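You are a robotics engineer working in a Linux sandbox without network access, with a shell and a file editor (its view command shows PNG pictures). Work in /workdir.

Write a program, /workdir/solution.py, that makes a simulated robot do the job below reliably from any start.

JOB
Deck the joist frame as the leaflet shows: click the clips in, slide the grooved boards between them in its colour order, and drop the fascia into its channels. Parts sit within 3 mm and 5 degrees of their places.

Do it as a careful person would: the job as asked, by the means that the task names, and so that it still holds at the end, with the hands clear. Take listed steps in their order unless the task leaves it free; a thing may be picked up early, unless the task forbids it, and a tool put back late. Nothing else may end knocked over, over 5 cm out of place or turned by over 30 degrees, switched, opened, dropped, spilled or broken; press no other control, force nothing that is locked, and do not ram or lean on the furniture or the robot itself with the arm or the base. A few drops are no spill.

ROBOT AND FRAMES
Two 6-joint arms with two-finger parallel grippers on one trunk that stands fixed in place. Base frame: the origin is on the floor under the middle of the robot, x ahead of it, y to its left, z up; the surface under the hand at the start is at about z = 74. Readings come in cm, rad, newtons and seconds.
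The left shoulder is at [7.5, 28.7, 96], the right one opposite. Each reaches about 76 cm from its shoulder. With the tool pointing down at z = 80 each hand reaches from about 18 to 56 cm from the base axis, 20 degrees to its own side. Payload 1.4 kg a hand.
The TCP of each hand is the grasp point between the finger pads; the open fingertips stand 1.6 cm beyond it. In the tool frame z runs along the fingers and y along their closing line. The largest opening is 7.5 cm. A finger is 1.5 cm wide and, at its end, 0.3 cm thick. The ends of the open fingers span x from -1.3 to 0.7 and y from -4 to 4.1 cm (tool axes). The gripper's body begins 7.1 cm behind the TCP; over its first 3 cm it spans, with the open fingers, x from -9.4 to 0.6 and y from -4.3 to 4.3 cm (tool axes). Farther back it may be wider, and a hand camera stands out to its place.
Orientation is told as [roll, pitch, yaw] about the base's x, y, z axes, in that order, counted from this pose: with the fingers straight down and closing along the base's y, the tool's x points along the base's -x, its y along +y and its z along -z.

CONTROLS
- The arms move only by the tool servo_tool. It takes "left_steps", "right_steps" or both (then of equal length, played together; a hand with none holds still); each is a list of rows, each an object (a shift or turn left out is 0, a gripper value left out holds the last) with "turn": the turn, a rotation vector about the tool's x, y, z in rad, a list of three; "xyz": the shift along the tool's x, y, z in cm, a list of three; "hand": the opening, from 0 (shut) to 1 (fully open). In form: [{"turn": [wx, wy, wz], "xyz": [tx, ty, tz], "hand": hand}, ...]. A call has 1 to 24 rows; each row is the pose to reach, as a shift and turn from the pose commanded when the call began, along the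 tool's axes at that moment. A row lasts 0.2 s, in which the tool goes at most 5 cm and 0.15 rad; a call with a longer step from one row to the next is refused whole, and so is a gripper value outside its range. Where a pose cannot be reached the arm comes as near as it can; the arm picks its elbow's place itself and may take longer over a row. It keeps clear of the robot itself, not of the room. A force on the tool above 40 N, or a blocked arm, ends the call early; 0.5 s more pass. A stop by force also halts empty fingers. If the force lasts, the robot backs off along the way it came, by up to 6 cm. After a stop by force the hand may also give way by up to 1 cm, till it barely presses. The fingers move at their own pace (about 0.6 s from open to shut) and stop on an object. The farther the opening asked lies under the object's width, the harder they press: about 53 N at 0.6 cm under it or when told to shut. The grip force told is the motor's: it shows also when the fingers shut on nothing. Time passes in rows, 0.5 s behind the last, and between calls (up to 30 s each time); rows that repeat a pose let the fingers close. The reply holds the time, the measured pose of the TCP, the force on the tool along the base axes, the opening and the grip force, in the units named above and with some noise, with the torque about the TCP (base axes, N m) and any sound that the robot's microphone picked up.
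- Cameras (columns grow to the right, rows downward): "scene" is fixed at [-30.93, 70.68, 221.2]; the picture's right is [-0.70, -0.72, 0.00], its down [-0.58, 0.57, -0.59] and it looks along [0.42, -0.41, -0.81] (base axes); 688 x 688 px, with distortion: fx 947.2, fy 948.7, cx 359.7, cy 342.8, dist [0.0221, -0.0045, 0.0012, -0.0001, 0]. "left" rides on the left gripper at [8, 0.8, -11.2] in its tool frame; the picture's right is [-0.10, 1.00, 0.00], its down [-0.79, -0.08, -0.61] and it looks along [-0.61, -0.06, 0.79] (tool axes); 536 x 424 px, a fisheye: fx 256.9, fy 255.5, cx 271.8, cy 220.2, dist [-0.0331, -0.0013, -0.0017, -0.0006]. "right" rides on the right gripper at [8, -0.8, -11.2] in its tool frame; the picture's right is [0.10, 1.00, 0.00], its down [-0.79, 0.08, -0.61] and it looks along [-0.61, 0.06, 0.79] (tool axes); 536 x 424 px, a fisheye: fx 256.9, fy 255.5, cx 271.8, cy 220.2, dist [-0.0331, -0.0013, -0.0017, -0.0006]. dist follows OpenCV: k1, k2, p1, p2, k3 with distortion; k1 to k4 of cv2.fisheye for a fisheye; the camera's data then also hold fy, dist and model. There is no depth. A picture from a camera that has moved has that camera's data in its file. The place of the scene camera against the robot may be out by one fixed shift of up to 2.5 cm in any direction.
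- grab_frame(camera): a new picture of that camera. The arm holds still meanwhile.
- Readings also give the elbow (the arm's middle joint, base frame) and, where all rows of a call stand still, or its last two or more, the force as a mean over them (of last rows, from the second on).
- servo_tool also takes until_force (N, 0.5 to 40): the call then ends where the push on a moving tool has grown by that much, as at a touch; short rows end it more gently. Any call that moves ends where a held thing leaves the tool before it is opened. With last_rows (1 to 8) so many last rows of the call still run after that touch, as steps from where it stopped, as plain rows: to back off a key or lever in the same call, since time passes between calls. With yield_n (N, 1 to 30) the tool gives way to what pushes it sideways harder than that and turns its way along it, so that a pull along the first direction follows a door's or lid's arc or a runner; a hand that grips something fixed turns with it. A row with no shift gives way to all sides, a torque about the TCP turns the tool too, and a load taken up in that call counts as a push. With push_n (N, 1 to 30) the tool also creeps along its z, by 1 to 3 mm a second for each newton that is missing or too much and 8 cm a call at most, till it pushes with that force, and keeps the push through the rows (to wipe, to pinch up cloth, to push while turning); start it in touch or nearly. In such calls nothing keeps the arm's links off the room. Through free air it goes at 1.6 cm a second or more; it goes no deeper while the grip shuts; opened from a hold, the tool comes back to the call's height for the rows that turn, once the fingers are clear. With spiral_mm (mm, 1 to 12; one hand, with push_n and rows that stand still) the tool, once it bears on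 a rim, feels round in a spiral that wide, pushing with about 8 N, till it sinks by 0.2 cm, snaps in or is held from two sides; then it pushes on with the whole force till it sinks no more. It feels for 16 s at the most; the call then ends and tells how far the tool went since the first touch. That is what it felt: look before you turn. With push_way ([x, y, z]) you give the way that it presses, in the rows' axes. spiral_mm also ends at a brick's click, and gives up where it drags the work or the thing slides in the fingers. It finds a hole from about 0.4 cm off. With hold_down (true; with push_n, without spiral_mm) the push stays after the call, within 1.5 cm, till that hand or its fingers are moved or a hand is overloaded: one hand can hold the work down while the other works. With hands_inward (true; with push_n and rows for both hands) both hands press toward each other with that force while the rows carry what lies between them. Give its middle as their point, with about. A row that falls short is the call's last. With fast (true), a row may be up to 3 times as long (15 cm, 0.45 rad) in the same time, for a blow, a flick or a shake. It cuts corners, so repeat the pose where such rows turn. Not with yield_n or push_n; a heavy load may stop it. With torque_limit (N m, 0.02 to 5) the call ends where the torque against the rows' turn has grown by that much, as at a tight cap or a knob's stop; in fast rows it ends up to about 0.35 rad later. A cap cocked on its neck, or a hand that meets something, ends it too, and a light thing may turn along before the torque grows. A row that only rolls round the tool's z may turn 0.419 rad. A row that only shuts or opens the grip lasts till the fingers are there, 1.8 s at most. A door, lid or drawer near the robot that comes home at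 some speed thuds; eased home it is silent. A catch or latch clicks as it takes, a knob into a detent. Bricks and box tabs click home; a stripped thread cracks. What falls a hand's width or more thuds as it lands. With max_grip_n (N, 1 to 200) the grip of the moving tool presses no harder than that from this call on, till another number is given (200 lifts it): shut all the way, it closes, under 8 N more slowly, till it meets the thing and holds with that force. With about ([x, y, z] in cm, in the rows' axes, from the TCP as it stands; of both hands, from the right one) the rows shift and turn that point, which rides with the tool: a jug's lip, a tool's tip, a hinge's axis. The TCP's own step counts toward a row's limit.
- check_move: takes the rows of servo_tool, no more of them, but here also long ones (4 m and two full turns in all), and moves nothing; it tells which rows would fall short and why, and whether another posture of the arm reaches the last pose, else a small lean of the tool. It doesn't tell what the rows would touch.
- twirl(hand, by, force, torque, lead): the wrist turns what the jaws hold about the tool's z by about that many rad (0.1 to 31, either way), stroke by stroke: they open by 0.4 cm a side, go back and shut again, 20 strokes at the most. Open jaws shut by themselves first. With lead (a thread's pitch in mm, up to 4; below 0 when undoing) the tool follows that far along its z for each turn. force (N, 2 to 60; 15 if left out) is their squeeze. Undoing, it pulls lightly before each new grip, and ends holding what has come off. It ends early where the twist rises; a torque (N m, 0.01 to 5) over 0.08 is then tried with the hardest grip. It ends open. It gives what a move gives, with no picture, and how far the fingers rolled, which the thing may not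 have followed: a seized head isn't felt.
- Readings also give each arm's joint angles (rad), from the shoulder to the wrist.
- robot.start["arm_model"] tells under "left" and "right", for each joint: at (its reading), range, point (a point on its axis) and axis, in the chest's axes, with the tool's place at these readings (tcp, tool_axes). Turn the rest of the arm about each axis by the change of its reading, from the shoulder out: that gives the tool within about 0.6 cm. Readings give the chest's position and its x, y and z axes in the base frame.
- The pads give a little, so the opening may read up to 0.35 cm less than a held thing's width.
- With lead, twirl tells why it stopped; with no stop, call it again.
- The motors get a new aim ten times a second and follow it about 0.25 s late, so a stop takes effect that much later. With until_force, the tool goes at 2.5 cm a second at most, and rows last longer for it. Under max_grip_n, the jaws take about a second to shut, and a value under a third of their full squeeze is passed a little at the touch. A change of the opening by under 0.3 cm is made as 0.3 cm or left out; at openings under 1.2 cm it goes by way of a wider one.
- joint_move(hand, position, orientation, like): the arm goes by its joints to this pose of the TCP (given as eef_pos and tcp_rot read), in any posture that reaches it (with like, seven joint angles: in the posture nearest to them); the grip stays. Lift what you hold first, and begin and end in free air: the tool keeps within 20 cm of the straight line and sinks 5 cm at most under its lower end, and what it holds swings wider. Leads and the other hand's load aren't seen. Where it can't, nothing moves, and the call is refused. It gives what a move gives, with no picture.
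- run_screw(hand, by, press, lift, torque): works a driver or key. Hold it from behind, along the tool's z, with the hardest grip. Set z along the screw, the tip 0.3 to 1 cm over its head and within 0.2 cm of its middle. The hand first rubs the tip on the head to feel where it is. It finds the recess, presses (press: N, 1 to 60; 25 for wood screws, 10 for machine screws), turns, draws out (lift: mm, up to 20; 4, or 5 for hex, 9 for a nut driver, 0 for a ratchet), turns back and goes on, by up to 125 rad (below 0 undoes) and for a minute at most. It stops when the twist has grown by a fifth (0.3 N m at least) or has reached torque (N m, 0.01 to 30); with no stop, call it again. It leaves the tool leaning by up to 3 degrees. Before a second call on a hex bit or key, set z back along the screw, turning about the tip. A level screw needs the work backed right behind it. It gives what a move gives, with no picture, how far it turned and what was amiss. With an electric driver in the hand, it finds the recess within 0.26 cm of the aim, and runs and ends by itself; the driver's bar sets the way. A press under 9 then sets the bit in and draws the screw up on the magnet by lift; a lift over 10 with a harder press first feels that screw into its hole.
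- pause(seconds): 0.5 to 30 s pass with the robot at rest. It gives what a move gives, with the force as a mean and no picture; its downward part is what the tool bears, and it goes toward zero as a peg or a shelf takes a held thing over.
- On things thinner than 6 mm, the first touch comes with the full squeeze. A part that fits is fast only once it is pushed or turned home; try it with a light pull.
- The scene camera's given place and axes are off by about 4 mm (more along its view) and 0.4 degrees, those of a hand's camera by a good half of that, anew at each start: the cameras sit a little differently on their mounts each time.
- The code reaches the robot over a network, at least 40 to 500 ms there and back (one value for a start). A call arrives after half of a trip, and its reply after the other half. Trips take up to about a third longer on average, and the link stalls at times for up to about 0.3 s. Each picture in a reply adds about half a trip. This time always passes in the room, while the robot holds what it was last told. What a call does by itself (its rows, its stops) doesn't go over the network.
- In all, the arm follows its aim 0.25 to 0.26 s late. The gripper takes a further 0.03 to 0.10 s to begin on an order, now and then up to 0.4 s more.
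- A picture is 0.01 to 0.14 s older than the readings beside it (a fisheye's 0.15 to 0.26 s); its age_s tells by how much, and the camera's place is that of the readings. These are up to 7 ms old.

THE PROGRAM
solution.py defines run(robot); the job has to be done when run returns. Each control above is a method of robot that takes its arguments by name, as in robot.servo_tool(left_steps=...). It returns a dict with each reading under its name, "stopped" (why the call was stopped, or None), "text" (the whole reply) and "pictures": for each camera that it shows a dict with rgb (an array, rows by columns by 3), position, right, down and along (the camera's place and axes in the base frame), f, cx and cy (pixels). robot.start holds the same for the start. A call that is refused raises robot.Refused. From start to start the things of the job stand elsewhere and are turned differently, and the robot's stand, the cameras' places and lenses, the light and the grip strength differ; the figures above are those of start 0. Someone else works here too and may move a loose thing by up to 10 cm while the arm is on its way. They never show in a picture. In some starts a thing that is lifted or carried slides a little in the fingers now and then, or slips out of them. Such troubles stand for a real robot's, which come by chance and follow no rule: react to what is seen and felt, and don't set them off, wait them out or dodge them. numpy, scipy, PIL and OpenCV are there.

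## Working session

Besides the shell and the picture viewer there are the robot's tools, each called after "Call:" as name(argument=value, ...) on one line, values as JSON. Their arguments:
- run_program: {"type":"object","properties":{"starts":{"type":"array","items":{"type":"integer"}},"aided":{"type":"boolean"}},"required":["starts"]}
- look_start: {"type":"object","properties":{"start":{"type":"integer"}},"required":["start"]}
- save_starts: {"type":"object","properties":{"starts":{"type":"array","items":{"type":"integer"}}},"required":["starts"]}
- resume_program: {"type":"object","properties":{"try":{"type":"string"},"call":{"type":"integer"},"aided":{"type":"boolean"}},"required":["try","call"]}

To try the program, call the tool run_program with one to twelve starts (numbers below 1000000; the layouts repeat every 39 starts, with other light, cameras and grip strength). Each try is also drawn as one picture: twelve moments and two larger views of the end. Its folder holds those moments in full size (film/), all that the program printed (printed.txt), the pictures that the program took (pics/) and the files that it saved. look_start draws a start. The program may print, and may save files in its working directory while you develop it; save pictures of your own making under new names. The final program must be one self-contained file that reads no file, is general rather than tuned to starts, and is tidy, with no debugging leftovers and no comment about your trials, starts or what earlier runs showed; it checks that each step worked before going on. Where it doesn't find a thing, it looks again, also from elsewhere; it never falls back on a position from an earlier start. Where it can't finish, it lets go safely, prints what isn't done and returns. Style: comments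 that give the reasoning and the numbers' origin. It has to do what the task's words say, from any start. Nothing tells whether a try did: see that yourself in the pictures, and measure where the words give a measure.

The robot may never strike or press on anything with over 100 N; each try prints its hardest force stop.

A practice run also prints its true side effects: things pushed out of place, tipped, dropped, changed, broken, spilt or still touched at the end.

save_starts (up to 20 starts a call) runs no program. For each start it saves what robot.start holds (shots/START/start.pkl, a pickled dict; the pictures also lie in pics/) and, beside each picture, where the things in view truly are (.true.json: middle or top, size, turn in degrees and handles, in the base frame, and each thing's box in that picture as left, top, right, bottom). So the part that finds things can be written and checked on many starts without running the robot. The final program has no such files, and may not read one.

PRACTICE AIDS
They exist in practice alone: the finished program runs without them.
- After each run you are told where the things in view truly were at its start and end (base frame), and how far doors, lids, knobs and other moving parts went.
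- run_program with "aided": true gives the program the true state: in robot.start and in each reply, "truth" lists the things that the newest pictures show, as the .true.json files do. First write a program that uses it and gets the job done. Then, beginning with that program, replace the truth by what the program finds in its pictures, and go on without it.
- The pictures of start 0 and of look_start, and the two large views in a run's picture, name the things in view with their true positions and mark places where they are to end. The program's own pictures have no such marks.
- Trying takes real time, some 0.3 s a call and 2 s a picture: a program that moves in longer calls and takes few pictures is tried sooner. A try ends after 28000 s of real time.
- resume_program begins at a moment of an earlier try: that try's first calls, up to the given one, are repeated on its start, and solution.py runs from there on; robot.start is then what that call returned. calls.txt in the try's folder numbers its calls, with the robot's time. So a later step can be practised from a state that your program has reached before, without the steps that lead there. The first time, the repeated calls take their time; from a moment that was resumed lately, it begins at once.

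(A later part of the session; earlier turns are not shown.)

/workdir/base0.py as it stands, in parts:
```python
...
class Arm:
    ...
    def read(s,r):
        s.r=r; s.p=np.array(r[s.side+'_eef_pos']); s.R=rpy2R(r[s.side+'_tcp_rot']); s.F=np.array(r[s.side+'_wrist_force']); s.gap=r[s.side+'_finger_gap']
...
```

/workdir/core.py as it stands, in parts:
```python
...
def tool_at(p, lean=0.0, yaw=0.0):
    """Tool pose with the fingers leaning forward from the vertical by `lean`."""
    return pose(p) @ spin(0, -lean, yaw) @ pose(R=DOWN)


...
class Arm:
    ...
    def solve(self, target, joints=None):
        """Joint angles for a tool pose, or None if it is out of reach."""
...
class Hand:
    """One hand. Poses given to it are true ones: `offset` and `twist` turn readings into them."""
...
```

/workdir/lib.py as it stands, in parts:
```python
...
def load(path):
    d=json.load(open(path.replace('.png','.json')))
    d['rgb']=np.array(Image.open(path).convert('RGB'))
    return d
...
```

```bash
cd /workdir && cat src/65_watch.py src/70_porter.py
```

```text
# ---------------------------------------------------------------------------
# One hand watches the other's work
# ---------------------------------------------------------------------------

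WATCH_GAP = 1.5  # nearly shut, the watcher's fingers hide least
# Tool poses from which to watch: frame x, distance to the work's side, height over the frame, lean, turn to the work.
POSTS = list(itertools.product(range(-22, 3, 4), (15, 19, 23), (13, 17, 21), (20, 35), (0, 20, 40, 60)))
# How far a held thing may be from where the readings put it (cm and degrees): after a short move, and after a
# long one or a slide in the fingers.
NARROW, WIDE = (0.15, 0.2, 0.2, 0.5, 1, 0.7), (0.5, 0.5, 0.6, 1, 2.5, 1.5)


class Watcher:
    """The idle hand's camera. The working hand's own is blind to the far end of a long part, and cannot tell
    where it is to a millimetre; part and frame in one picture from the side do.
    """

    def __init__(self, room, worker, thing):
        self.room, self.worker, self.hand, self.thing = room, worker, room.other(worker), thing
        self.post = None

    def blocks(self, camera, tool, gap, lane=None):
        return [(inv(camera) @ tool, hand_boxes(gap)),
                (inv(camera) @ self.room.frame, self.room.fittings(lane) + FRAME_SOLIDS)]

    def choose_post(self, places, tools, gap):
        """Find the post with the best sight of the thing at these places, well clear of the worker at these tool poses."""
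        room, hand, thing = self.room, self.hand, self.thing
        view = hand.view(hand.first_picture, WATCH_GAP)
        side = (inv(room.frame) @ places[0])[1, 3]
        rated = []
        for x, y, z, lean, yaw in POSTS:
            T = room.frame @ tool_at((x, side - hand.mirror * y, z), lean, hand.mirror * yaw)
            camera, merit = T @ hand.mount, np.inf
            if not view.sees(view.project(apply(inv(camera), [place[:3, 3] for place in places]))).any():
                continue
            view.blocks = []
            frame = room.frame_edges(camera).outline(view, inv(camera) @ room.frame)[2].sum()
            for place, tool in zip(places, tools):
                view.blocks = self.blocks(camera, tool, gap)
                before = inv(camera) @ place
                seen = view.shows(apply(before, box_outline(thing.size, before).points)).mean()
                ends = view.shows(apply(before, corners(thing.box))).reshape(2, 4).any(1).mean()
                # Accuracy goes with what is in sight, both ends above all, and with nearness; a flat view blurs the top.
                way = (camera - place)[:3, 3]
                merit = min(merit, seen * ends * np.sqrt(frame) * min(way[2] / norm(way), 0.7) / norm(way))
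            rated.append((merit, T))
        for merit, T in sorted(rated, key=lambda post: -post[0]):
            own = np.vstack([apply(T, corners(box)) for box in hand_boxes(WATCH_GAP)])
            apart = min(min(distance_to_box(own, tool, box).min() for box in hand_boxes(gap)) for tool in tools)
            apart = min([apart] + [distance_to_box(apply(tool, corners(box)), T, mine).min()
                                   for tool in tools for box in hand_boxes(gap) for mine in hand_boxes(WATCH_GAP)])
            if apart > 4 and hand.strain(T) < 1.5 and room.clearance(hand, T, WATCH_GAP) > 2.5:
                print(f'POST {merit:.3f} apart {apart:.1f}', (inv(room.frame) @ T)[:3, 3] - (0, side, 0), 'lean', round(np.degrees(np.arccos(-T[2, 2]))), 'yaw', round(heading(T @ pose(R=DOWN))))  #DBG
                self.post = T
                return
        raise Setback(f'the {hand.side} hand finds no place to watch from')

    def take_post(self, load=None):
        """Go to the post and fix its pose by the frame, once: the work will hide most of that. `load` is the thing's pose."""
        room, hand = self.room, self.hand
        room.go(hand, self.post, WATCH_GAP)
        view = hand.look()
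        view.blocks = self.blocks(hand.camera, self.worker.pose, self.worker.gap)[:1]
        if load is not None:
            view.blocks.append((inv(hand.camera) @ load, [grown(self.thing.box, 0.8)]))
        if not room.sight_frame(hand, view):
            raise Setback('the frame does not show')

    def measure(self, guess, slacks, lane=None):
        """The thing's pose, or None if it is not about there."""
        room, hand, thing = self.room, self.hand, self.thing
        view = hand.look()
        view.blocks, fits = self.blocks(hand.camera, self.worker.pose, self.worker.gap, lane), []
        for slack in slacks:
            fits.append(track(view, thing, inv(hand.camera) @ guess, slack))
            print(f'   watch {fits[-1].share:.2f}/{fits[-1].count} off {show(inv(guess) @ hand.camera @ fits[-1].T)}')  #DBG
        # Each wider slack has to explain the picture clearly better.
        fit = fits[np.argmax([fit.hits() * 0.93 ** k for k, fit in enumerate(fits)])]
        LOG[-1].update(held=fit.T, size=thing.size, blocks=view.blocks, camera=hand.camera, guess=guess, slack=slack, frame=room.frame, fittings=room.fittings(), name=thing.name)  #DBG
        return hand.camera @ fit.T if fit.share > 0.6 and fit.count > 30 else None


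# ---------------------------------------------------------------------------
# Picking up and setting down the long parts
# ---------------------------------------------------------------------------

# The table round the frame, less 3 cm at its edges, and the strip before the frame that the boards are fed along.
BENCH = ((-25.5, 12.5), (-46, 37))
FEED_STRIP = ((-25, -10), (-9.2, 9.2), (-FRAME_HEIGHT, 5))
SPOTS = [shift(x, y, -FRAME_HEIGHT) @ spin(yaw=yaw)
         for x in range(-24, 12, 3) for y in range(-42, 37, 3) for yaw in range(0, 180, 30)]


def grasp(behind, depth, lean):
    """Tool pose in a long thing's axes: across its width, with the fingertips this deep under its top."""
    return tool_at((-behind, 0, -depth), lean) @ inv(FINGERTIP)


class Porter:
    """Brings a board or the fascia into a hand that can also do what comes next with it.

    `grasps` are (cost, tool pose in the thing's axes); a way is a hand and the index of a grasp.
    """

    def __init__(self, room, thing, grasps):
        self.room, self.thing, self.grasps = room, thing, grasps
        self.gap = thing.size[1] + 1.3
        self.barred = []  # (hand, tool pose) that the arm fell short of
        self.all_ways = [(hand, k) for hand in room.hands for k in range(len(grasps))]
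        self.way = self.hand = self.held = self.watcher = None

    def ways(self, places, among=None, flips=(0, 180), but=()):
        """The ways that can hold the thing in all these places and lift it off the first: {way: (cost, flip)}."""
        found = {}
        for hand, k in self.all_ways if among is None else among:
            cost, tool = self.grasps[k]
            for flip in flips:
                tools = [place @ spin(yaw=flip) @ tool for place in places]
                tools.append(shift(z=4) @ tools[0])
                if any(other is hand and norm((T - tools[0])[:3, 3]) < 3 and norm(rotvec(inv(T) @ tools[0])) < 0.3
                       for other, T in self.barred):
                    continue
                strain = 0
                for T in tools:
                    strain += hand.strain(T) / len(tools)
                    if strain == np.inf:
                        break
                else:
                    spare = min(self.room.clearance(hand, T, self.gap, (self.thing, *but)) for T in tools)
                    if spare > 0.4 and (but or self.room.in_sight(hand, shift(z=3) @ tools[0], self.thing, places[0]) > 0.6):
                        found[hand, k] = min(found.get((hand, k), (np.inf,)), (cost + strain + 3 * max(0, 2 - spare), flip))
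        return found

    def free_spots(self, near, keep_clear=()):
        """Places on the table with 2.5 cm of room all round, the nearest first."""
        room, thing = self.room, self.thing
        boxes = room.obstacles(thing) + [(room.frame, box) for box in keep_clear]
        outline, spots = thing.shape().points - (0, 0, 1.5), []
        for spot in SPOTS:
            spot = shift(z=thing.size[2]) @ spot
            plan = apply(spot, outline)[:, :2]
            if np.all(plan.min(0) > np.array(BENCH)[:, 0]) and np.all(plan.max(0) < np.array(BENCH)[:, 1]) and \
                    all(distance_to_box(apply(room.frame @ spot, outline) * (1, 1, 0) + (0, 0, TABLE + 1), T, box).min() > 2.5
                        for T, box in boxes):
                spots.append(room.frame @ spot)
        return sorted(spots, key=lambda T: norm((T - near)[:2, 3]) + 8 * abs(np.sin(np.radians(heading(inv(T) @ near)))))

    def relocate(self, onward, keep_clear=()):
        """Move the thing to a free spot nearby from which one of the `onward` ways can take it with ease."""
        here, options = self.ways([self.thing.T]), []
        for spot in self.free_spots(self.thing.T, keep_clear) if here else []:
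            extra = 0.15 * norm((spot - self.thing.T)[:2, 3])
            if len(options) > 300 or (options and extra > min(option[0] for option in options) - 1):
                break
            after = [cost + onward[way][0] - min(onward.values())[0] for way, (cost, _) in self.ways([spot], onward).items()]
            for way, (cost, flip) in self.ways([spot], here).items() if after else ():
                options.append((extra + min(after) + cost + here[way][0] - min(here.values())[0], way, spot @ spin(yaw=flip)))
        if not options:
            raise Setback(f'no hand can move the {self.thing.name} to a better place')
        _, way, spot = min(options, key=lambda option: option[0])
        print('RELOCATE', self.thing.name, way[0].side, way[1], _, show(inv(self.room.frame) @ spot))  #DBG
        self.pick(way, here[way][1])
        self.put(spot)

    def fetch(self, onward):
        """Pick the thing up in one of the `onward` ways, if need be after moving it; gives that way's flip."""
        for _ in range(2):
            self.room.find(self.thing)
            here = self.ways([self.thing.T], onward)
            if here:
                way = min(here, key=lambda way: here[way][0] + onward[way][0])
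                print('FETCH', self.thing.name, way[0].side, way[1], here[way], onward[way])  #DBG
                self.pick(way, here[way][1])
                return onward[way][1]
            self.relocate(onward)
        raise Setback(f'the {self.thing.name} lies out of reach')

    def pick(self, way, flip):
        room, thing = self.room, self.thing
        hand, tool = way[0], self.grasps[way[1]][1]
        thing.T = thing.T @ spin(yaw=flip)
        astride = -(tool @ FINGERTIP)[2, 3]
        room.travel(hand, hand.drawn_in(shift(z=astride + 4) @ thing.T @ tool), self.gap)
        room.sight(hand, thing)
        # Line up 1 cm over its top, then come down astride it.
        for _ in range(2):
            hand.settle(shift(z=astride + 1) @ thing.T @ tool, 0.15, above=0.4)
            room.sight(hand, thing)
            if norm((thing.T @ tool - hand.pose)[:2, 3]) < 0.3:
                break
        hand.settle(thing.T @ tool, 0.3, 2, 0.25)
        if norm((thing.T @ tool - hand.pose)[:3, 3]) > 0.9:
            if hand.told('out of reach'):
                self.barred.append((hand, thing.T @ tool))
            hand.slide(5 * UP, pace=1.5)
            raise Setback(f'the fingers do not get astride the {thing.name}')
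        held = inv(hand.pose) @ thing.T
        print('  grasp off', show(inv(held) @ inv(tool)))  #DBG
        hand.grip(0)
        self.way, self.hand, self.held = way, hand, between_pads(held)
        thing.T = None
        if abs(hand.gap - thing.size[1]) > 0.6:
            self.let_go()
            raise Setback(f'the fingers missed the {thing.name}')
        hand.load = thing.size[1]
        hand.slide(3 * UP, pace=1.2, rest=0)

    def tool(self, place):
        """Where the tool is when the held thing is at this place."""
        return place @ inv(self.held)

    def place(self):
        return self.hand.pose @ self.held

    def shifted(self, x=0.0, y=0.0, z=0.0):
        """The hand's command, shifted along the frame's axes."""
        return pose(self.room.frame[:3, :3] @ (x, y, z)) @ self.hand.aim

    def post_watcher(self, places):
        self.watcher = Watcher(self.room, self.hand, self.thing)
        self.watcher.choose_post(places, [self.tool(place) for place in places], self.gap)
        self.watcher.take_post(self.place())

    def watch(self, slacks=(NARROW, WIDE)):
        """Have the watcher measure the held thing; that also takes up the hand's error and any slide in the fingers."""
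        T = self.watcher.measure(self.place(), slacks)
        if T is None:
            raise Setback(f'the {self.thing.name} does not show in the fingers')
        self.held = inv(self.hand.pose) @ T

    def carry(self, place):
        """Bring the held thing here, with its underside passing 3 cm over all else."""
        hand = self.hand
        hang = self.tool(place)[2, 3] - place[2, 3] + self.thing.size[2]
        self.room.travel(hand, hand.drawn_in(self.tool(place)), height=CLEAR + 0.5 + hang)

    def put(self, spot):
        self.carry(shift(z=3) @ spot)
        self.hand.settle(self.tool(shift(z=1) @ spot), 0.4, 2, 0.3)
        # The arm hangs back by half a centimetre; a command 0.8 cm too deep sets the thing down with about 1 N.
        self.hand.slide((spot[2, 3] - (self.hand.pose @ self.held)[2, 3] - 0.8) * UP, pace=0.6)
        print('  put', show(inv(spot) @ self.hand.pose @ self.held))  #DBG
        self.thing.rest_at(self.hand.pose @ self.held)
        self.let_go()

    def let_go(self):
        self.hand.grip(self.gap)
        self.hand.slide(5 * UP, pace=1.5)

    def unload(self):
        """After a setback: set down what is still in the hand, on the nearest free spot."""
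        if self.hand and self.hand.load:
            self.hand.slide(3 * UP, pace=1.2)
            for spot in self.free_spots(self.place()):
                for _, flip in self.ways([spot], [self.way]).values():
                    return self.put(spot @ spin(yaw=flip))
```

```bash
cd /workdir && cat src/75_boards.py src/80_fascia.py src/85_job.py src/89_dev.py
```

```text
# ---------------------------------------------------------------------------
# Boards
# ---------------------------------------------------------------------------

LANES = (6.4, 0.0, -6.4)
NOSE = shift(BOARD[0] / 2, 0, -BOARD[2])  # amid the lower edge of a board's leading end
# Where a board's nose is (frame x): before the near joist, before the far one, and on that at the clips' wings.
NOSE_NEAR, NOSE_FAR, NOSE_FED = -7.3, 2.0, 3.7
# Held 7 cm behind its middle, it gets that far while the fingers are still short of the other boards.
BOARD_GRASPS = [(abs(lean - 22) / 10, grasp(7, 2.0, lean)) for lean in range(0, 50, 5)]
# Nearer its middle a board is easier to get at, but it must then be put down and taken anew.
SPARE_GRASPS = [(2, grasp(behind, 2.0, lean)) for behind in (3.5, 0) for lean in (0, 15, 30, 45)]
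NEAR_WINGS = -JOIST_X - 1.3
# Forward and sideways, row by row. The arm gives about 1 cm for 3 N, so a nose that is held up bears
# on the clips lightly enough to slide while it is swept twice across the 6 mm in which they catch it.
WRIGGLE = [(0.05 * row, 0.8 * np.sin(row * np.pi / 4)) for row in range(1, 17)] + [(1.2, 0), (1.6, 0), (1.7, 0)]
PUSH_GAP = 3.4  # both fingers bear on the board's end, between its grooves


def pushing(lean):
    """Tool pose, from the top edge of a board's tail, at which the fingers touch it with their tips 1.7 cm deep."""
    tool = tool_at((0, 0, -1.7), lean) @ inv(FINGERTIP)
    knuckle, root = apply(tool, FINGER_OUTLINES[1][0][1:] * np.array([1, 0, 1]))
    return shift(-max(knuckle[0], np.interp(0, (knuckle[2], root[2]), (knuckle[0], root[0])))) @ tool


class Decker:
    """Feeds a board into its lane and pushes it against the back stop."""

    def __init__(self, room, board, lane):
        self.room, self.board, self.lane = room, board, lane
        self.porter = Porter(room, board, BOARD_GRASPS + SPARE_GRASPS)

    def place(self, nose, above=0.0, rise=0.0):
        """The board with its nose here, rising towards it by this angle."""
        return self.room.frame @ shift(nose, self.lane, above) @ spin(pitch=-rise) @ inv(NOSE)

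    def pusher(self, lean, short, above=0.0):
        """Tool pose that touches the tail of the board while that is this far short of home."""
        return self.place(STOP_X - BOARD[0] - short, above) @ shift(BOARD[0] / 2) @ pushing(lean)

    def pushing_leans(self, hand):
        """What each lean costs. At 40 degrees the fingers' front edges stand upright; with less they press down on the tail."""
        costs, fed = {}, STOP_X - NOSE_FED
        for lean in range(0, 50, 5):
            poses = [self.pusher(lean, fed + 2, 4), self.pusher(lean, fed + 1), self.pusher(lean, -1.5)]
            if all(hand.reaches(T, 0.7) and self.room.clearance(hand, T, PUSH_GAP, ['frame']) > 0.8 for T in poses):
                costs[lean] = hand.strain(poses[-1]) + abs(lean - 35) / 10
        return costs

    def feeding_ways(self):
        """The ways to feed the board in, each with the cost of pushing it home with the same hand."""
        pushes = {hand: min(self.pushing_leans(hand).values(), default=np.inf) for hand in self.room.hands}
        among = [(hand, k) for hand in self.room.hands for k in range(len(BOARD_GRASPS)) if pushes[hand] < np.inf]
        ways = self.porter.ways([self.place(NOSE_NEAR), self.place(NOSE_FED)], among, (0,), ['frame'])
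        fed = {way: self.place(NOSE_FED + 1, 3) @ BOARD_GRASPS[way[1]][1] for way in ways}
        return {way: (cost + pushes[way[0]], flip) for way, (cost, flip) in ways.items() if way[0].reaches(fed[way], 0.7)}

    def nose(self):
        """The held board's nose: along the lane, off its middle and over the joists."""
        T = inv(self.room.frame @ shift(y=self.lane)) @ self.porter.place() @ NOSE
        print('  nose', show(T))  #DBG
        return T[:3, 3]

    def pivoted(self, T, R):
        """A command turned by R (frame axes) about the lane's middle on the near joist."""
        pivot = self.room.frame @ shift(-JOIST_X - 1, self.lane)
        return pivot @ R @ inv(pivot) @ T

    def line_up(self):
        porter, hand = self.porter, self.porter.hand
        for _ in range(3):
            hand.settle(porter.tool(self.place(NOSE_NEAR, 0.6)), 0.15, 2, 0.15, 0.012, porter.held @ NOSE)
            porter.watch()
            if np.all(np.abs(self.nose() - (NOSE_NEAR, 0, 0.6)) < (0.3, 0.2, 0.25)):
                break

    def advance(self, nose):
        """Slide on to here, 3 cm at a time; tells whether it went. It slides so lightly that a hand that lags is held up."""
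        for _ in range(4):
            start = self.nose()[0]
            step = min(nose - start, 3)
            if step < 0.8:
                break
            self.porter.hand.follow([self.porter.shifted(step)], pace=1)
            if self.nose()[0] - start < step / 2 - 0.4:
                return False
        return True

    def enter_near(self):
        """The joist stands 6 mm proud of the clips: up to their wings, down onto that ledge, and wriggle in."""
        porter, hand = self.porter, self.porter.hand
        touch, down = NEAR_WINGS + 0.15 - self.nose()[0], self.nose()[2] + 0.6
        aims = [porter.shifted(touch * part) for part in (0.5, 0.9, 1)] + [porter.shifted(touch, 0, -down * part) for part in (0.4, 0.8)]
        hand.send(aims + [porter.shifted(touch + x, y, -down) for x, y in WRIGGLE])
        return self.nose()[0] > NEAR_WINGS + 1.1 and self.advance(NOSE_FAR)

    def reach_ledge(self):
        """Bring the nose over the far joist's edge. The near clips guide the board now, so it is raised by turning it."""
        porter, hand = self.porter, self.porter.hand
        for rise in (1.8, 2.6, 3.2):
            for _ in range(3):
                porter.watch()
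                # Higher, it rides on top of the wings; further back, it has slid in the fingers instead.
                if self.nose()[2] > 1.2 or self.nose()[0] < NOSE_FAR - 4.5:
                    return False
                miss = pose(R=(spin(pitch=-rise) @ inv(porter.place()) @ self.room.frame)[:3, :3])
                print('  miss', show(miss))  #DBG
                if norm(rotvec(miss)[1:]) < 0.015:
                    break
                hand.follow([self.pivoted(hand.aim, miss)], pace=0.3)
            back = hand.aim
            hand.follow([porter.shifted(NOSE_FED + 0.3 - self.nose()[0])], pace=0.6)
            porter.watch()
            if self.nose()[0] > NOSE_FED - 0.35:
                return True
            print('! ledge missed')  #DBG
            hand.follow([pose(self.room.frame[:3, 0] * -0.7) @ back], pace=1)
        return False

    def thread(self):
        """One go at getting the nose through the near clips and onto the far joist; tells whether it worked."""
        porter, hand = self.porter, self.porter.hand
        self.line_up()
        outside, through = porter.shifted(-0.5), False
        try:
            through = self.enter_near() and self.reach_ledge()
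        finally:
            # Straight back first: lifted in its lane, the board would lever the clips out.
            if hand.load and not through:
                print('! back out', self.board.name, self.nose())  #DBG
                hand.follow([porter.shifted(self.room.frame[:3, 0] @ (outside - hand.aim)[:3, 3] - 0.5), outside], pace=1)
        return through

    def feed(self):
        room, porter = self.room, self.porter
        porter.fetch(self.feeding_ways())
        hand, hover = porter.hand, self.place(NOSE_NEAR - 2, 3)
        porter.carry(hover)
        view = hand.look()
        view.blocks = [(inv(hand.mount) @ porter.held, [grown(self.board.box, 0.5)])]
        room.sight_frame(hand, view)
        porter.post_watcher([hover, self.place(NOSE_FED)])
        porter.watch()
        if not any(self.thread() for _ in range(5)):
            raise Setback(f'the {self.board.name} does not go between the clips')
        room.laid[self.lane] = STOP_X - self.nose()[0]
        room.loose.remove(self.board)
        hand.grip(BOARD[1] + 0.6)
        hand.follow([porter.shifted(-2, 0, 4)], pace=1.5)

    def sight_laid(self):
        """Measure how far the board in the lane is from home."""
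        room, slack = self.room, (0.06, 0.06, 0.2, 0.2, 0.3)
        T = self.porter.watcher.measure(self.place(STOP_X - room.laid[self.lane]), [(0.4, *slack), (2, *slack)], self.lane)
        if T is None:
            raise Setback(f'the {self.board.name} does not show in its lane')
        print('  laid', show(inv(room.frame @ shift(y=self.lane)) @ T @ NOSE))  #DBG
        room.laid[self.lane] = STOP_X - (inv(room.frame) @ T @ NOSE)[0, 3]

    def push_home(self):
        """Let go, the board lies flat and turns freely, so the far clips' tapered fins can centre its nose."""
        room, porter, hand = self.room, self.porter, self.porter.hand
        leans = self.pushing_leans(hand)
        tool = functools.partial(self.pusher, min(leans, key=leans.get, default=35))

        def short():
            return (inv(room.frame) @ (tool(0) - hand.pose))[0, 3]

        room.go(hand, tool(room.laid[self.lane] + 1.2, 4), PUSH_GAP, height=0)
        self.sight_laid()
        entered = STOP_X - JOIST_X  # how short of home it is once its nose is past the tapers
        # A command 1.5 cm beyond the stop presses with about 4 N. Wood against wood, the watcher may be 4 mm out;
        # a board that looks that near even after a push twice as hard is home as well.
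        beyond, near_enough = 1.5, HOME
        for sweep in (0, 1, -1.4, 1.8, -1.8):
            hand.settle(tool(room.laid[self.lane] + 1.0), 0.3, 2, 0.3)
            if room.laid[self.lane] > entered:
                # A nose that has caught is swept across the gap by dragging the tail sideways.
                touch = short() - room.laid[self.lane] + 0.8
                hand.send([porter.shifted(touch * part) for part in (0.3, 0.7, 1)] +
                          [porter.shifted(touch + x, sweep * y, 0.1 * x) for x, y in WRIGGLE])
            through = short() < entered
            if through:
                hand.slide((tool(-beyond) - hand.pose)[:3, 3], pace=0.8)
            room.laid[self.lane] = np.clip(short(), 0, room.laid[self.lane])
            hand.move(tool(room.laid[self.lane] + 1.0), tool(room.laid[self.lane] + 2, 4), pace=3, rest=2)
            self.sight_laid()
            if through and room.laid[self.lane] < near_enough:
                room.laid[self.lane] = 0
                return
            print('! push again', room.laid[self.lane])  #DBG
            if through:
                beyond, near_enough = 3, 0.55
        raise Setback(f'the {self.board.name} stops short of the back stop')

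    def lay(self):
        if self.lane not in self.room.laid:
            self.room.review()
            Facer(self.room).clear_strip()
            self.feed()
        else:
            self.room.withdraw()
            self.porter.watcher.take_post()
        self.push_home()


# ---------------------------------------------------------------------------
# Fascia
# ---------------------------------------------------------------------------

# At home it stands on the table, with 1.7 mm of play across and 2.4 mm along it. The channels end 1 cm under the rails' top.
FASCIA_X, CHANNEL_TOP = -9.4, -1.0
# Held by its top 2 cm, it gets 1.7 cm into the channels before the far finger would meet the boards.
FASCIA_GRASPS = [(abs(lean - 15) / 10 + behind / 3, grasp(behind, 2.0, lean)) for behind in (0, 3) for lean in range(0, 50, 5)]
FOOT = shift(z=-7.5)  # amid its underside
RELEASE = -2.7


class Facer:
    """Lowers the fascia into its channels and lets it drop the last 2 cm."""

    def __init__(self, room):
        self.room, self.fascia, self.flip = room, room.fascia, 0
        self.porter = Porter(room, room.fascia, FASCIA_GRASPS)

    def place(self, x=0.0, y=0.0, foot=-FRAME_HEIGHT):
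        """The fascia this far from home, with its foot at this height."""
        return self.room.frame @ shift(FASCIA_X + x, y, foot) @ spin(yaw=90 + self.flip) @ inv(FOOT)

    def fitting_ways(self):
        return self.porter.ways([self.place(foot=RELEASE), self.place(-1, 0, 4)], but=['frame'])

    def misses(self, T, place):
        """How far the fascia's two lower corners at T are from those at `place`, at most, along the frame's axes."""
        ends = [(s * self.fascia.size[0] / 2, 0, 0) for s in (-1, 1)]
        miss = (apply(T @ FOOT, ends) - apply(place @ FOOT, ends)) @ self.room.frame[:3, :3]
        print('  fascia', show(inv(self.room.frame) @ T @ FOOT @ spin(yaw=-90 - self.flip)), 'miss', miss.ravel())  #DBG
        return np.abs(miss).max(0)

    def foot(self):
        return (inv(self.room.frame) @ self.porter.place() @ FOOT)[:3, 3] - (FASCIA_X, 0, 0)

    def clear_strip(self):
        """The boards are fed in from the front, where the fascia may be standing."""
        self.room.find(self.fascia)
        if distance_to_box(apply(self.fascia.T, self.fascia.shape().points), self.room.frame, FEED_STRIP).min() < 2:
            try:
                self.porter.relocate(self.fitting_ways(), [FEED_STRIP])
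            finally:
                self.porter.unload()

    def line_up(self):
        """Bring the foot between the rails' top and the channels', 3 mm before its place; tells whether it got there.

        The arm swallows 7 mm of any turn from going up to going down, so the last steps all go down.
        """
        porter, hand, high = self.porter, self.porter.hand, self.place(-0.4, 0, 2.0)
        for _ in range(3):
            hand.settle(porter.tool(high), 0.15, 2, 0.6, 0.006, porter.held @ FOOT)
            porter.watch()
            if np.all(self.misses(porter.place(), self.place(-0.4, 0, self.foot()[2])) < (0.2, 0.25, 0.15)):
                break
        for foot in (0.7, -0.3, -0.3):
            hand.follow([porter.shifted(*((-0.3, 0, foot) - self.foot()))], pace=0.5)
            porter.watch()
            if self.foot()[2] < -0.05:
                break
        return np.all(self.misses(porter.place(), self.place(-0.3, 0, -0.5)) < (0.3, 0.3, 0.55))

    def enter(self):
        """Lean it lightly on the rails' ends, which guide it one way, and rock it the other while it sinks."""
        porter, hand = self.porter, self.porter.hand
        for _ in range(5):
            if self.line_up():
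                x, y, z = -self.foot() + (0.5, 0, CHANNEL_TOP - 1.1)
                hand.send([porter.shifted(x * min(1, row / 3), y + 0.55 * np.sin(max(0, row - 4) * np.pi / 4), z * row / 24)
                           for row in range(1, 25)])
                hand.follow([porter.shifted(-0.2, 0, max(RELEASE - self.foot()[2], -1))], pace=0.4)
                porter.watch()
                # A corner on a channel's rim would be 1.7 cm too high, one before a channel 2 cm too near.
                if np.all(self.misses(porter.place(), self.place(foot=RELEASE)) < (0.9, 0.7, 1.0)):
                    return
            hand.follow([porter.shifted(-0.3, 0, 0.6), porter.shifted(-0.5, 0, 3.0 - self.foot()[2])], pace=1)
            porter.watch()
        raise Setback('the fascia does not enter its channels')

    def fit(self):
        room, porter = self.room, self.porter
        room.review()
        self.flip = porter.fetch(self.fitting_ways())
        hand, hover = porter.hand, self.place(-1.5, 0, 4)
        # It would hide the frame from the watcher, so it waits on the worker's side until that has had its look.
        porter.carry(self.place(-1.5, -24 * hand.mirror, 5.5))
        porter.post_watcher([hover, self.place(foot=RELEASE)])
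        room.go(hand, hand.drawn_in(porter.tool(hover)))
        porter.watch([(1.2, 0.5, 0.6, 1.5, 2.5, 1.5)])
        self.enter()
        hand.grip(self.fascia.size[1] + 0.8)
        hand.slide(5 * UP, pace=1.5)
        T = porter.watcher.measure(self.place(), [(0.1, 0.1, 0.2, 0.5, 0.5, 0.3), (0.1, 0.1, 1.2, 0.5, 3, 0.3)])
        if T is None or np.any(self.misses(T, self.place()) > (0.9, 0.7, 0.6)):
            raise Setback('the fascia is not home')


# ---------------------------------------------------------------------------
# The job
# ---------------------------------------------------------------------------

def persist(room, step, porter=None, tries=6):
    """Try a step several times, with empty hands after each setback; tells whether it worked."""
    for _ in range(tries):
        try:
            step()
            return True
        except (Setback, room.left.robot.Refused) as setback:
            print(f'Setback: {setback}.')
            print('!', room.left.reply['time_s'], room.right.reply['time_s'], setback)  #DBG
            if porter:
                porter.unload()
    return False


def work(room):
    clipper, facer = Clipper(room), Facer(room)
    deckers = [Decker(room, board, lane) for board, lane in zip((room.grey, room.beige, room.red), LANES)]
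    steps = [('finding the frame', room.survey, None)]
    steps += [(f'clip {k + 1}', functools.partial(clipper.fit, slot), None) for k, slot in enumerate(SLOTS)]
    steps += [(f'the {decker.board.name}', decker.lay, decker.porter) for decker in deckers]
    steps += [('the fascia', facer.fit, facer.porter)]
    steps = [step for step in steps if step[0] not in room.__dict__.setdefault('done', [])]  #DBG
    while steps and persist(room, *steps[0][1:]):
        room.done.append(steps[0][0]); mark(room, steps[0][0])  #DBG
        steps.pop(0)
    persist(room, clipper.put_back)
    persist(room, room.withdraw)
    print('Not done: ' + ', '.join(step[0] for step in steps) + '.' if steps else 'The deck is done.')
    print('!', [step[0] for step in steps][:1])  #DBG


import glob, io, os, sys, time, traceback  #DBG
class Counter:  #DBG
    def __init__(s, robot): s.robot, s.n, s.start, s.t, s.marks, s.truth = robot, 0, robot.start, 0, [], None  #DBG
    def __getattr__(s, name):  #DBG
        if name == 'Refused': return s.robot.Refused  #DBG
        def call(**k):  #DBG
            s.n += 1; r = getattr(s.robot, name)(**k); s.last = name; s.t = r.get('time_s', s.t); s.truth = r.get('truth', s.truth); return r  #DBG
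        return call  #DBG
class Pk(pickle.Pickler):  #DBG
    def persistent_id(s, o): return 'robot' if isinstance(o, Counter) else ('cls:' + o.__name__ if isinstance(o, type) and globals().get(o.__name__) is o and o.__name__ not in ('Rotation',) else None)  #DBG
def mark(room, label=''):  #DBG
    c = room.left.robot  #DBG
    if c.last != 'servo_tool': return  #DBG
    for h in room.hands: h.reply = {k: v for k, v in h.reply.items() if k != 'pictures'}  #DBG
    Pk(open(f'ck_{c.t:.1f}.pkl', 'wb')).dump((c.n, room)); print(f'MARK {label} call {c.n} t {c.t}')  #DBG
def load_room(path, c):  #DBG
    class U(pickle.Unpickler):  #DBG
        def persistent_load(s, p): return c if p == 'robot' else globals()[p[4:]]  #DBG
    return U(open(path, 'rb')).load()  #DBG
def dev_room(robot):  #DBG
    c = Counter(robot); t = robot.start['time_s']  #DBG
    if t == 0: return Room(c)  #DBG
    start = os.getcwd().split('_start')[-1]  #DBG
    c.n, room = load_room(sorted(glob.glob(f'/workdir/runs/*_start{start}/ck_{t:.1f}.pkl'))[-1], c)  #DBG
    class Fresh: start = pickle.load(open('/workdir/shots/4/start.pkl', 'rb'))  #DBG
    fresh = Room(Fresh)  #DBG
    for a, b in [(room, fresh)] + list(zip(room.hands, fresh.hands)) + list(zip(room.loose, fresh.loose)):  #DBG
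        for k, v in vars(b).items(): vars(a).setdefault(k, v)  #DBG
    for h in room.hands: h.note(robot.start)  #DBG
    return room  #DBG
def dev_run(robot, job):  #DBG
    out = sys.stdout; sys.stdout = open('trace.txt', 'w', buffering=1); t0 = time.time()  #DBG
    try: job(dev_room(robot))  #DBG
    except Exception: traceback.print_exc(file=sys.stdout); print(traceback.format_exc()[-600:], file=out)  #DBG
    finally:  #DBG
        sys.stdout = out; pickle.dump(LOG, open('log.pkl', 'wb'))  #DBG
        print(''.join(l for l in open('trace.txt') if l.startswith('!')), f'{len(LOG)} pics {time.time() - t0:.0f}s')  #DBG
```

```bash
cd /workdir && cat ctx.sh && W=220 ./ctx.sh 031_start15 'stopped on its way' 1 32 8
```

```text
#!/bin/bash
# usage: ctx.sh run pattern nth before after [keepmoves]
f=/workdir/runs/$1/trace.txt; [ -f $f ] || f=$(ls -d /workdir/runs/${1}* | tail -1)/trace.txt
n=$(grep -n -- "$2" $f | sed -n ${3:-1}p | cut -d: -f1)
sed -n "$((n-${4:-12})),$((n+${5:-0}))p" $f | sed -e 's/ \+/ /g' -e 's/\[ /[/g' -e 's/ \]/]/g' | awk '/^ ?pic /{p=$2; next} {if(p!=""){printf "#%s",p; p=""} print}' | cut -c1-${W:-200}
 frame 1.00/162 offset [0.29 -0.07 -0.07] twist [-1.38 1.29 -2.53]
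 fascia 1.00/164 like 1.00
 fascia 0.89/164 like 1.00
 fascia 0.86/164 like 1.00
 fascia 0.82/164 like 0.99
spotted fascia [21.11 -22.53 81.5] [0. 0. 80.49]
RELOCATE fascia right 3 1.4209252195076454 [-21. -27. 2.5] [0. 0. -90.]
 r t=269.4 n=19 at [21.23 -22.39 87.75] lag [0.09 -0.02 0.55] F [1. 0.5 0.2] gap 2.94/0 
#43 frame 0.97/154 offset [0.18 -0.81 -0.17] twist [-2.06 1.47 -2.61]
 fascia 0.84/147 moved [0.34 0.07 -0.49] [-0.07 -0.87 -0.19]
 at [21.04 -22.52 81.5] [0. 0. 80.29] twist [-2.06 1.47 -2.61]
 r t=271.2 n=5 at [21.07 -22.09 84.29] lag [0.1 0.25 0.65] F [0.9 0.2 0.2] gap 2.94/0 
 r t=272.2 n=2 at [21.11 -22.31 84.21] lag [0.14 0.29 0.66] F [0.4 0.1 1.] gap 2.94/0 
#44 frame 0.96/137 offset [0.25 -0.5 -0.43] twist [-2.3 0.87 -2.74]
 fascia 0.75/151 moved [1.3 -0.03 -0.87] [-1.18 -0.11 -0.3]
 at [21.07 -22.53 81.5] [0. 0. 79.99] twist [-2.3 0.87 -2.74]
 r t=273.4 n=2 at [21.01 -22.63 83.99] lag [0.05 0.03 0.45] F [0.7 0. -0.6] gap 2.94/0 
 r t=274.3 n=2 at [21.1 -22.42 84.14] lag [0.06 -0.02 0.39] F [-1.1 -1. -0.1] gap 2.94/0 
#45 frame 0.97/135 offset [0.27 -0.49 -0.44] twist [-2.42 0.96 -3.03]
 fascia 0.84/149 moved [1.21 0.01 -0.96] [-0.57 -0.67 -0.05]
 at [21.06 -22.53 81.5] [0. 0. 79.94] twist [-2.42 0.96 -3.03]
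 r t=276.1 n=5 at [21.21 -22.3 81.45] lag [0.18 0.05 0.64] F [0.1 1.2 0.6] gap 2.94/0 
 r t=277.1 n=2 at [21.06 -22.43 81.21] lag [0.15 -0.02 0.65] F [0.1 0.6 -0.1] gap 2.94/0 
 grasp off [-0.07 0.02 0.01] [0.02 0.35 -0.62]
 r t=278.4 n=3 at [21.08 -22.41 81.2] lag [0.17 0. 0.64] F [-0.3 0.6 1.] gap 1.55/57 
 r t=279.8 n=4 at [20.61 -22.62 83.78] lag [-0.3 -0.21 0.22] F [-0.4 0. -3.] gap 1.55/57 
 r t=283.6 n=21 at [25.45 -26.39 93.47] lag [3.88 1.37 1.76] F [4.1 -3.3 -1.5] gap 1.55/57 ["right hand out of reach, approached as far as the arm can: row 16 (row 16: the arm would meet the robot's body; short by 0.2 cm
 r t=286.8 n=5 at [22.7 -25.9 94.83] lag [-2.75 0.48 -1.62] F [0.1 -2. -5.5] gap 1.55/57 
 r t=290.1 n=15 at [24.28 -30.1 94.71] lag [0.85 -3.95 1.36] F [2. -4.4 -2.6] gap 1.67/57 ['the right upper arm leant on something, up to 63 N', 'hardest press of base, trunk or arm so far: 63 N', 'stops so far: 1', 'sto
Setback: the right arm was stopped on its way.
! 259.7 290.1 the right arm was stopped on its way
 r t=292.1 n=7 at [30.78 -27.05 101.57] lag [-0.22 -0.05 -0.43] F [-0.7 0.2 -2.6] gap 1.55/56 ['the right upper arm leant on something, up to 29 N', 'hardest press of base, trunk or arm so far: 63 N', 'stops so far: 1']
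 r t=293.7 n=3 at [30.91 -27.1 101.81] lag [-0.09 -0.1 -0.19] F [-0.7 0.2 0.] gap 7.5/0 ['heard: thud', 'hardest press of base, trunk or arm so far: 63 N', 'stops so far: 1']
! 293.7 ['heard: thud']
 l t=296.0 n=9 at [30.84 27.02 101.73] lag [-0.16 0.02 -0.27] F [-0.6 0.7 -0.7] gap 7.5/0 ['hardest press of base, trunk or arm so far: 63 N', 'stops so far: 1']
#47 frame 0.94/205 offset [0.06 0.18 -0.11] twist [0.77 -0.7 0.5]
```

View /workdir/runs/031_start15/film.png

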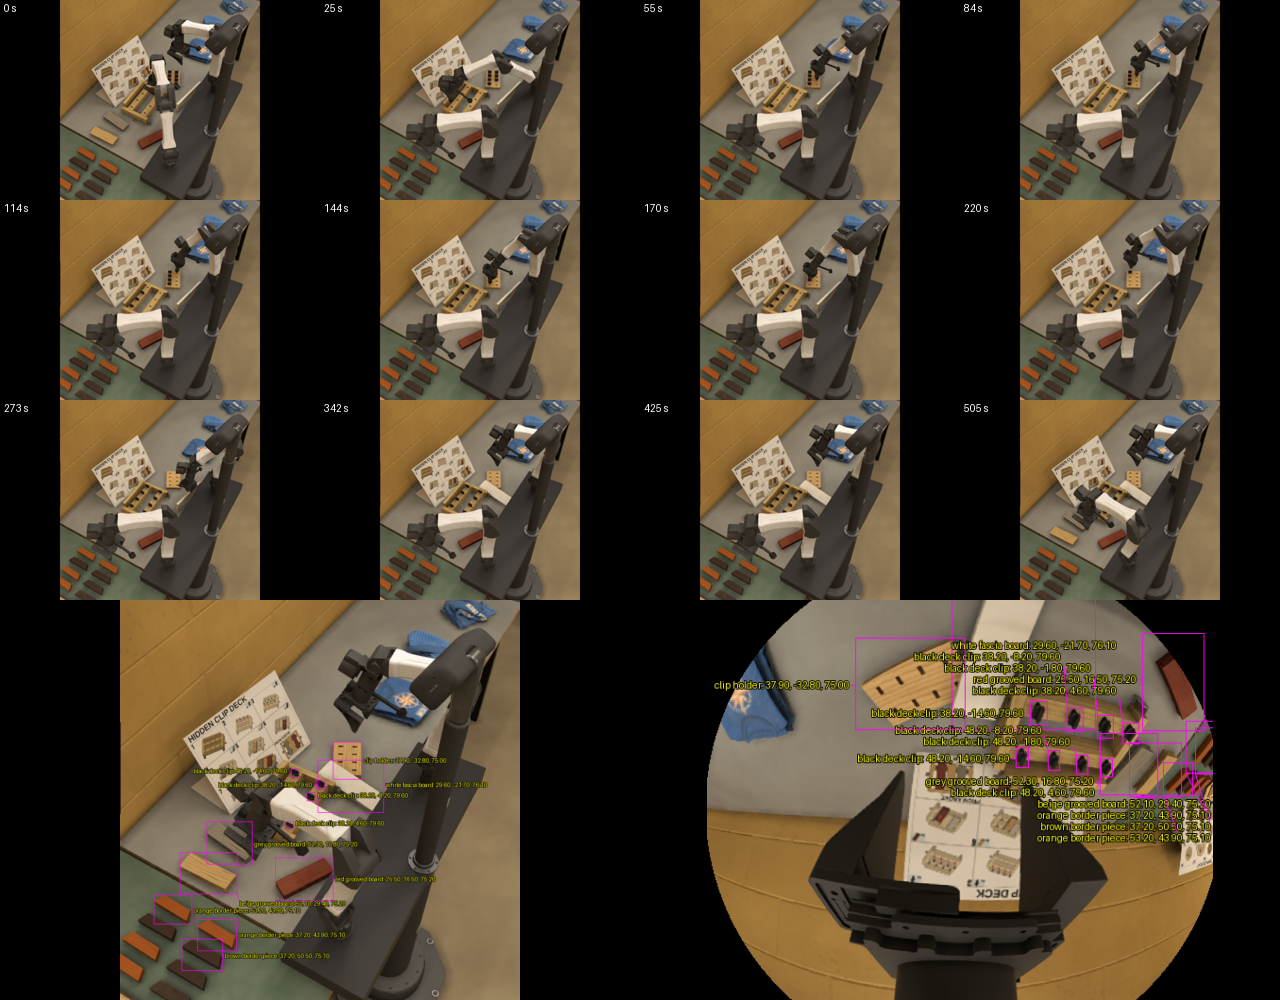

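```bash
cd /workdir && grep -n 't=283.6\|t=290.1' runs/031_start15/trace.txt | cut -c150-700; cat > k9.py <<'E'
import pickle, numpy as np
exec(open('core.py').read())
st=pickle.load(open('shots/15/start.pkl','rb'))
class R: start=st
h=Hand(R,'right')
print(h.arm.limits, h.arm.pivots, h.arm.home)
for lean in (0,15,30):
  for p in [(21,-22.4,81.2),(21,-22.4,91.7),(21.5,-27.8,91.7),(22.2,-32,91.7),(22.2,-32,81.2),(24.28,-30.1,94.7),(25,-27,102),(28,-45,102),(31,-27,102)]:
    j=h.arm.solve(tool_at(p,lean,-10)); print(lean,p,j)
E
python k9.py
```

```text
the arm can: row 16 (row 16: the arm would meet the robot's body; short by 0.2 cm and 0.07 rad)"]
to 63 N', 'hardest press of base, trunk or arm so far: 63 N', 'stops so far: 1', 'stopped in row 14 (right hand): the arm was blocked; the commanded pose is now the measured one']
[[-2.58 -1.54  0.03 -1.54  0.03 -2.06]
 [ 3.02  2.06  3.05  1.54  3.11  2.06]] [[  5.99 -30.01  91.9 ]
 [  7.99 -30.15  95.99]
 [  9.22 -30.24 122.36]
 [ 34.37 -32.01 123.03]
 [ 38.35 -32.29 115.65]
 [ 34.43 -32.   112.1 ]] [-0.07  0.05  1.74  1.35  1.57 -0.08]
0 (21, -22.4, 81.2) [0.34 0.   2.56 0.58 1.57 0.51]
0 (21, -22.4, 91.7) [ 0.34 -0.23  2.28  1.09  1.57  0.51]
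0 (21.5, -27.8, 91.7) [ 0.07 -0.25  2.3   1.1   1.57  0.25]
0 (22.2, -32, 91.7) [-0.13 -0.22  2.27  1.09  1.57  0.04]
0 (22.2, -32, 81.2) [-0.13  0.01  2.55  0.58  1.57  0.04]
0 (24.28, -30.1, 94.7) [-0.04 -0.17  2.11  1.2   1.57  0.14]
0 (25, -27, 102) [ 0.1  -0.13  1.79  1.48  1.57  0.27]
0 (28, -45, 102) [-0.54  0.14  1.51  1.49  1.57 -0.36]
0 (31, -27, 102) [0.08 0.09 1.57 1.48 1.57 0.25]
15 (21, -22.4, 81.2) [ 0.47 -0.24  2.74  0.43  1.73  0.63]
15 (21, -22.4, 91.7) [ 0.47 -0.46  2.41  0.98  1.73  0.63]
15 (21.5, -27.8, 91.7) [ 0.14 -0.53  2.45  0.97  1.65  0.31]
15 (22.2, -32, 91.7) [-0.12 -0.5   2.43  0.95  1.58  0.05]
15 (22.2, -32, 81.2) [-0.12 -0.28  2.77  0.39  1.58  0.05]
15 (24.28, -30.1, 94.7) [-0.   -0.42  2.27  1.03  1.61  0.16]
15 (25, -27, 102) [ 0.16 -0.36  1.94  1.31  1.66  0.32]
15 (28, -45, 102) [-0.6  -0.08  1.73  1.25  1.46 -0.41]
15 (31, -27, 102) [ 0.12 -0.14  1.78  1.25  1.65  0.29]
30 (21, -22.4, 81.2) [ 0.67 -0.44  2.9   0.32  1.95  0.77]
30 (21, -22.4, 91.7) [ 0.67 -0.67  2.54  0.9   1.95  0.77]
30 (21.5, -27.8, 91.7) [ 0.26 -0.81  2.6   0.88  1.78  0.39]
30 (22.2, -32, 91.7) [-0.1  -0.81  2.6   0.83  1.61  0.06]
30 (22.2, -32, 81.2) [-0.1  -0.62  2.98  0.25  1.61  0.06]
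30 (24.28, -30.1, 94.7) [ 0.05 -0.7   2.45  0.88  1.68  0.2 ]
30 (25, -27, 102) [ 0.25 -0.58  2.11  1.13  1.78  0.38]
30 (28, -45, 102) [-0.68 -0.29  1.95  1.02  1.33 -0.45]
30 (31, -27, 102) [ 0.18 -0.37  2.    1.01  1.75  0.31]
```

```bash
cd /workdir && W=170 ./ctx.sh 031_start7 'push again 4.6437' 1 62 3
```

```text
 frame 0.88/161 offset [-0.17 0.05 0.24] twist [4.44 -2.92 0.44]
#129 watch 0.80/145 off [0.13 0.6 0.41] [1.24 -1.22 -0.67]
 watch 0.94/150 off [0.4 1.51 -0.43] [4.03 -1.94 -0.63]
 l t=818.6 n=5 at [30.13 1.8 82.35] lag [-0.56 0.33 -0.62] F [-0.9 0.9 -0.7] gap 5.55/60 
 l t=819.6 n=2 at [30.47 1.36 82.55] lag [-0.44 0.12 -0.63] F [-0.5 0.6 -0.2] gap 5.55/60 
#130 watch 0.88/147 off [0. -0.03 -0.06] [0.35 0.57 -0.03]
 watch 0.88/147 off [0.02 -0.01 -0.08] [0.61 0.79 0.19]
 nose [-7.19 -0.25 0.52] [0.58 0.47 0.07]
 l t=821.4 n=2 at [30.13 1.81 82.11] lag [-0.64 0.26 -1.04] F [0.1 -0.9 -1.5] gap 5.55/60 
 l t=822.4 n=2 at [30.42 1.63 82.52] lag [-0.55 0.23 -1.04] F [0.7 -0.4 -1.4] gap 5.55/60 
#131 watch 0.93/146 off [-0.05 0. -0.11] [0.11 0.18 0.06]
 watch 0.93/147 off [-0.04 0.04 -0.14] [0.22 0.19 0.06]
 nose [-7.26 0.01 0.51] [0.14 0.01 0.16]
 nose [-7.26 0.01 0.51] [0.14 0.01 0.16]
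 nose [-7.26 0.01 0.51] [0.14 0.01 0.16]
 l t=828.7 n=24 at [33.03 1.97 81.63] lag [-0.75 0.57 -0.81] F [-1. 0.6 -0.9] gap 5.55/59 
 nose [-4.66 0.45 -0.36] [0.33 -0.04 0.47]
 nose [-4.66 0.45 -0.36] [0.33 -0.04 0.47]
 l t=830.5 n=6 at [36.04 2.05 81.65] lag [-0.74 0.65 -0.79] F [-1.9 0.6 -1.8] gap 5.55/60 
 nose [-1.65 0.56 -0.33] [0.67 -0.03 0.53]
 nose [-1.65 0.56 -0.33] [0.67 -0.03 0.53]
 l t=832.3 n=6 at [38.93 2.09 81.65] lag [-0.85 0.69 -0.79] F [-1.6 1.3 -1.] gap 5.55/61 
 nose [1.22 0.64 -0.4] [1.11 0.26 0.6]
 nose [1.22 0.64 -0.4] [1.11 0.26 0.6]
#132 watch 0.83/125 off [-0.26 -0.38 0.27] [-0.43 0.36 0.07]
 watch 0.83/126 off [-0.25 -0.5 0.41] [-1.21 0.94 0.49]
 nose [0.95 0.24 -0.18] [0.68 0.62 0.68]
 nose [0.95 0.24 -0.18] [0.68 0.62 0.68]
 miss [0. 0. 0.] [-0.66 -2.43 -0.67]
 l t=834.2 n=3 at [38.95 2.13 81.38] lag [-0.67 0.6 -0.76] F [1. -0.8 0.7] gap 5.55/60 
#133 watch 0.88/112 off [0.02 0. 0.03] [-0.46 0.36 0.05]
 watch 0.91/115 off [0.03 -0.02 0.06] [-1. 0.65 0.23]
 nose [1.09 0.06 0.08] [-0.61 -1.15 0.08]
 nose [1.09 0.06 0.08] [-0.61 -1.15 0.08]
 miss [0. 0. 0.] [0.61 -0.65 -0.06]
 nose [1.09 0.06 0.08] [-0.61 -1.15 0.08]
 l t=837.4 n=9 at [41.59 2.33 81.41] lag [-0.94 0.8 -0.73] F [-1.2 1.9 -1.2] gap 5.55/60 
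#134 watch 0.90/141 off [-0.08 -0.11 -0.07] [-0.03 -0.07 0.02]
 watch 0.90/141 off [-0.08 -0.12 -0.07] [-0.11 -0.13 -0.02]
 nose [3.66 0.08 0.04] [-0.49 -1.16 -0.16]
 nose [3.66 0.08 0.04] [-0.49 -1.16 -0.16]
 l t=839.5 n=3 at [42.04 2.05 81.46] lag [-0.49 0.52 -0.68] F [-1.3 -0.4 0.2] gap 6.15/0 
 l t=841.3 n=6 at [40.67 1.57 85.53] lag [0.14 0.04 -0.61] F [1.6 -0.2 -1.4] gap 6.15/0 
 l t=843.4 n=7 at [37.09 3.26 84.83] lag [-0.16 0.06 -0.63] F [1.5 -1.2 0.5] gap 3.36/0 
#135 watch 0.90/212 off [-0.06 0.01 -0.12] [0.12 -0.52 1.61]
 watch 0.90/212 off [-0.06 0.01 -0.12] [0.12 -0.52 1.61]
 laid [3.61 0.25 -0.04] [0.12 -0.52 1.61]
 l t=845.8 n=5 at [37.48 2.99 81.96] lag [-0.09 -0.15 -0.12] F [0.2 -0.2 0.9] gap 3.36/0 
 l t=846.8 n=2 at [37.37 3.22 81.34] lag [-0.13 -0.13 -0.24] F [-0.5 -0.3 1.1] gap 3.36/0 
 l t=851.8 n=22 at [38.5 3.58 81.17] lag [-2.54 0.23 -0.58] F [-8.2 1. 5.] gap 3.36/0 
 l t=853.8 n=7 at [36.33 3.27 84.61] lag [-0.17 0.07 -0.85] F [0.3 -0.2 -0.4] gap 3.36/0 
#136 watch 0.86/211 off [0.18 0. -0.11] [0.03 -0.64 1.98]
 watch 0.86/211 off [0.18 0. -0.11] [0.03 -0.64 1.98]
 laid [3.91 0.3 -0.02] [0.03 -0.64 1.98]
! push again 4.643752664100587
 l t=856.2 n=5 at [37.53 3.05 82.11] lag [-0.34 -0.08 -0.19] F [-0.6 2. 1.2] gap 3.36/0 
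 l t=857.2 n=2 at [37.9 3.1 81.53] lag [-0.14 -0.18 -0.12] F [-0.4 0. 1.3] gap 3.36/0 
 l t=862.2 n=22 at [38.53 3.54 81.28] lag [-2.81 0.26 -0.54] F [-8. 2.7 4.9] gap 3.36/0 
```

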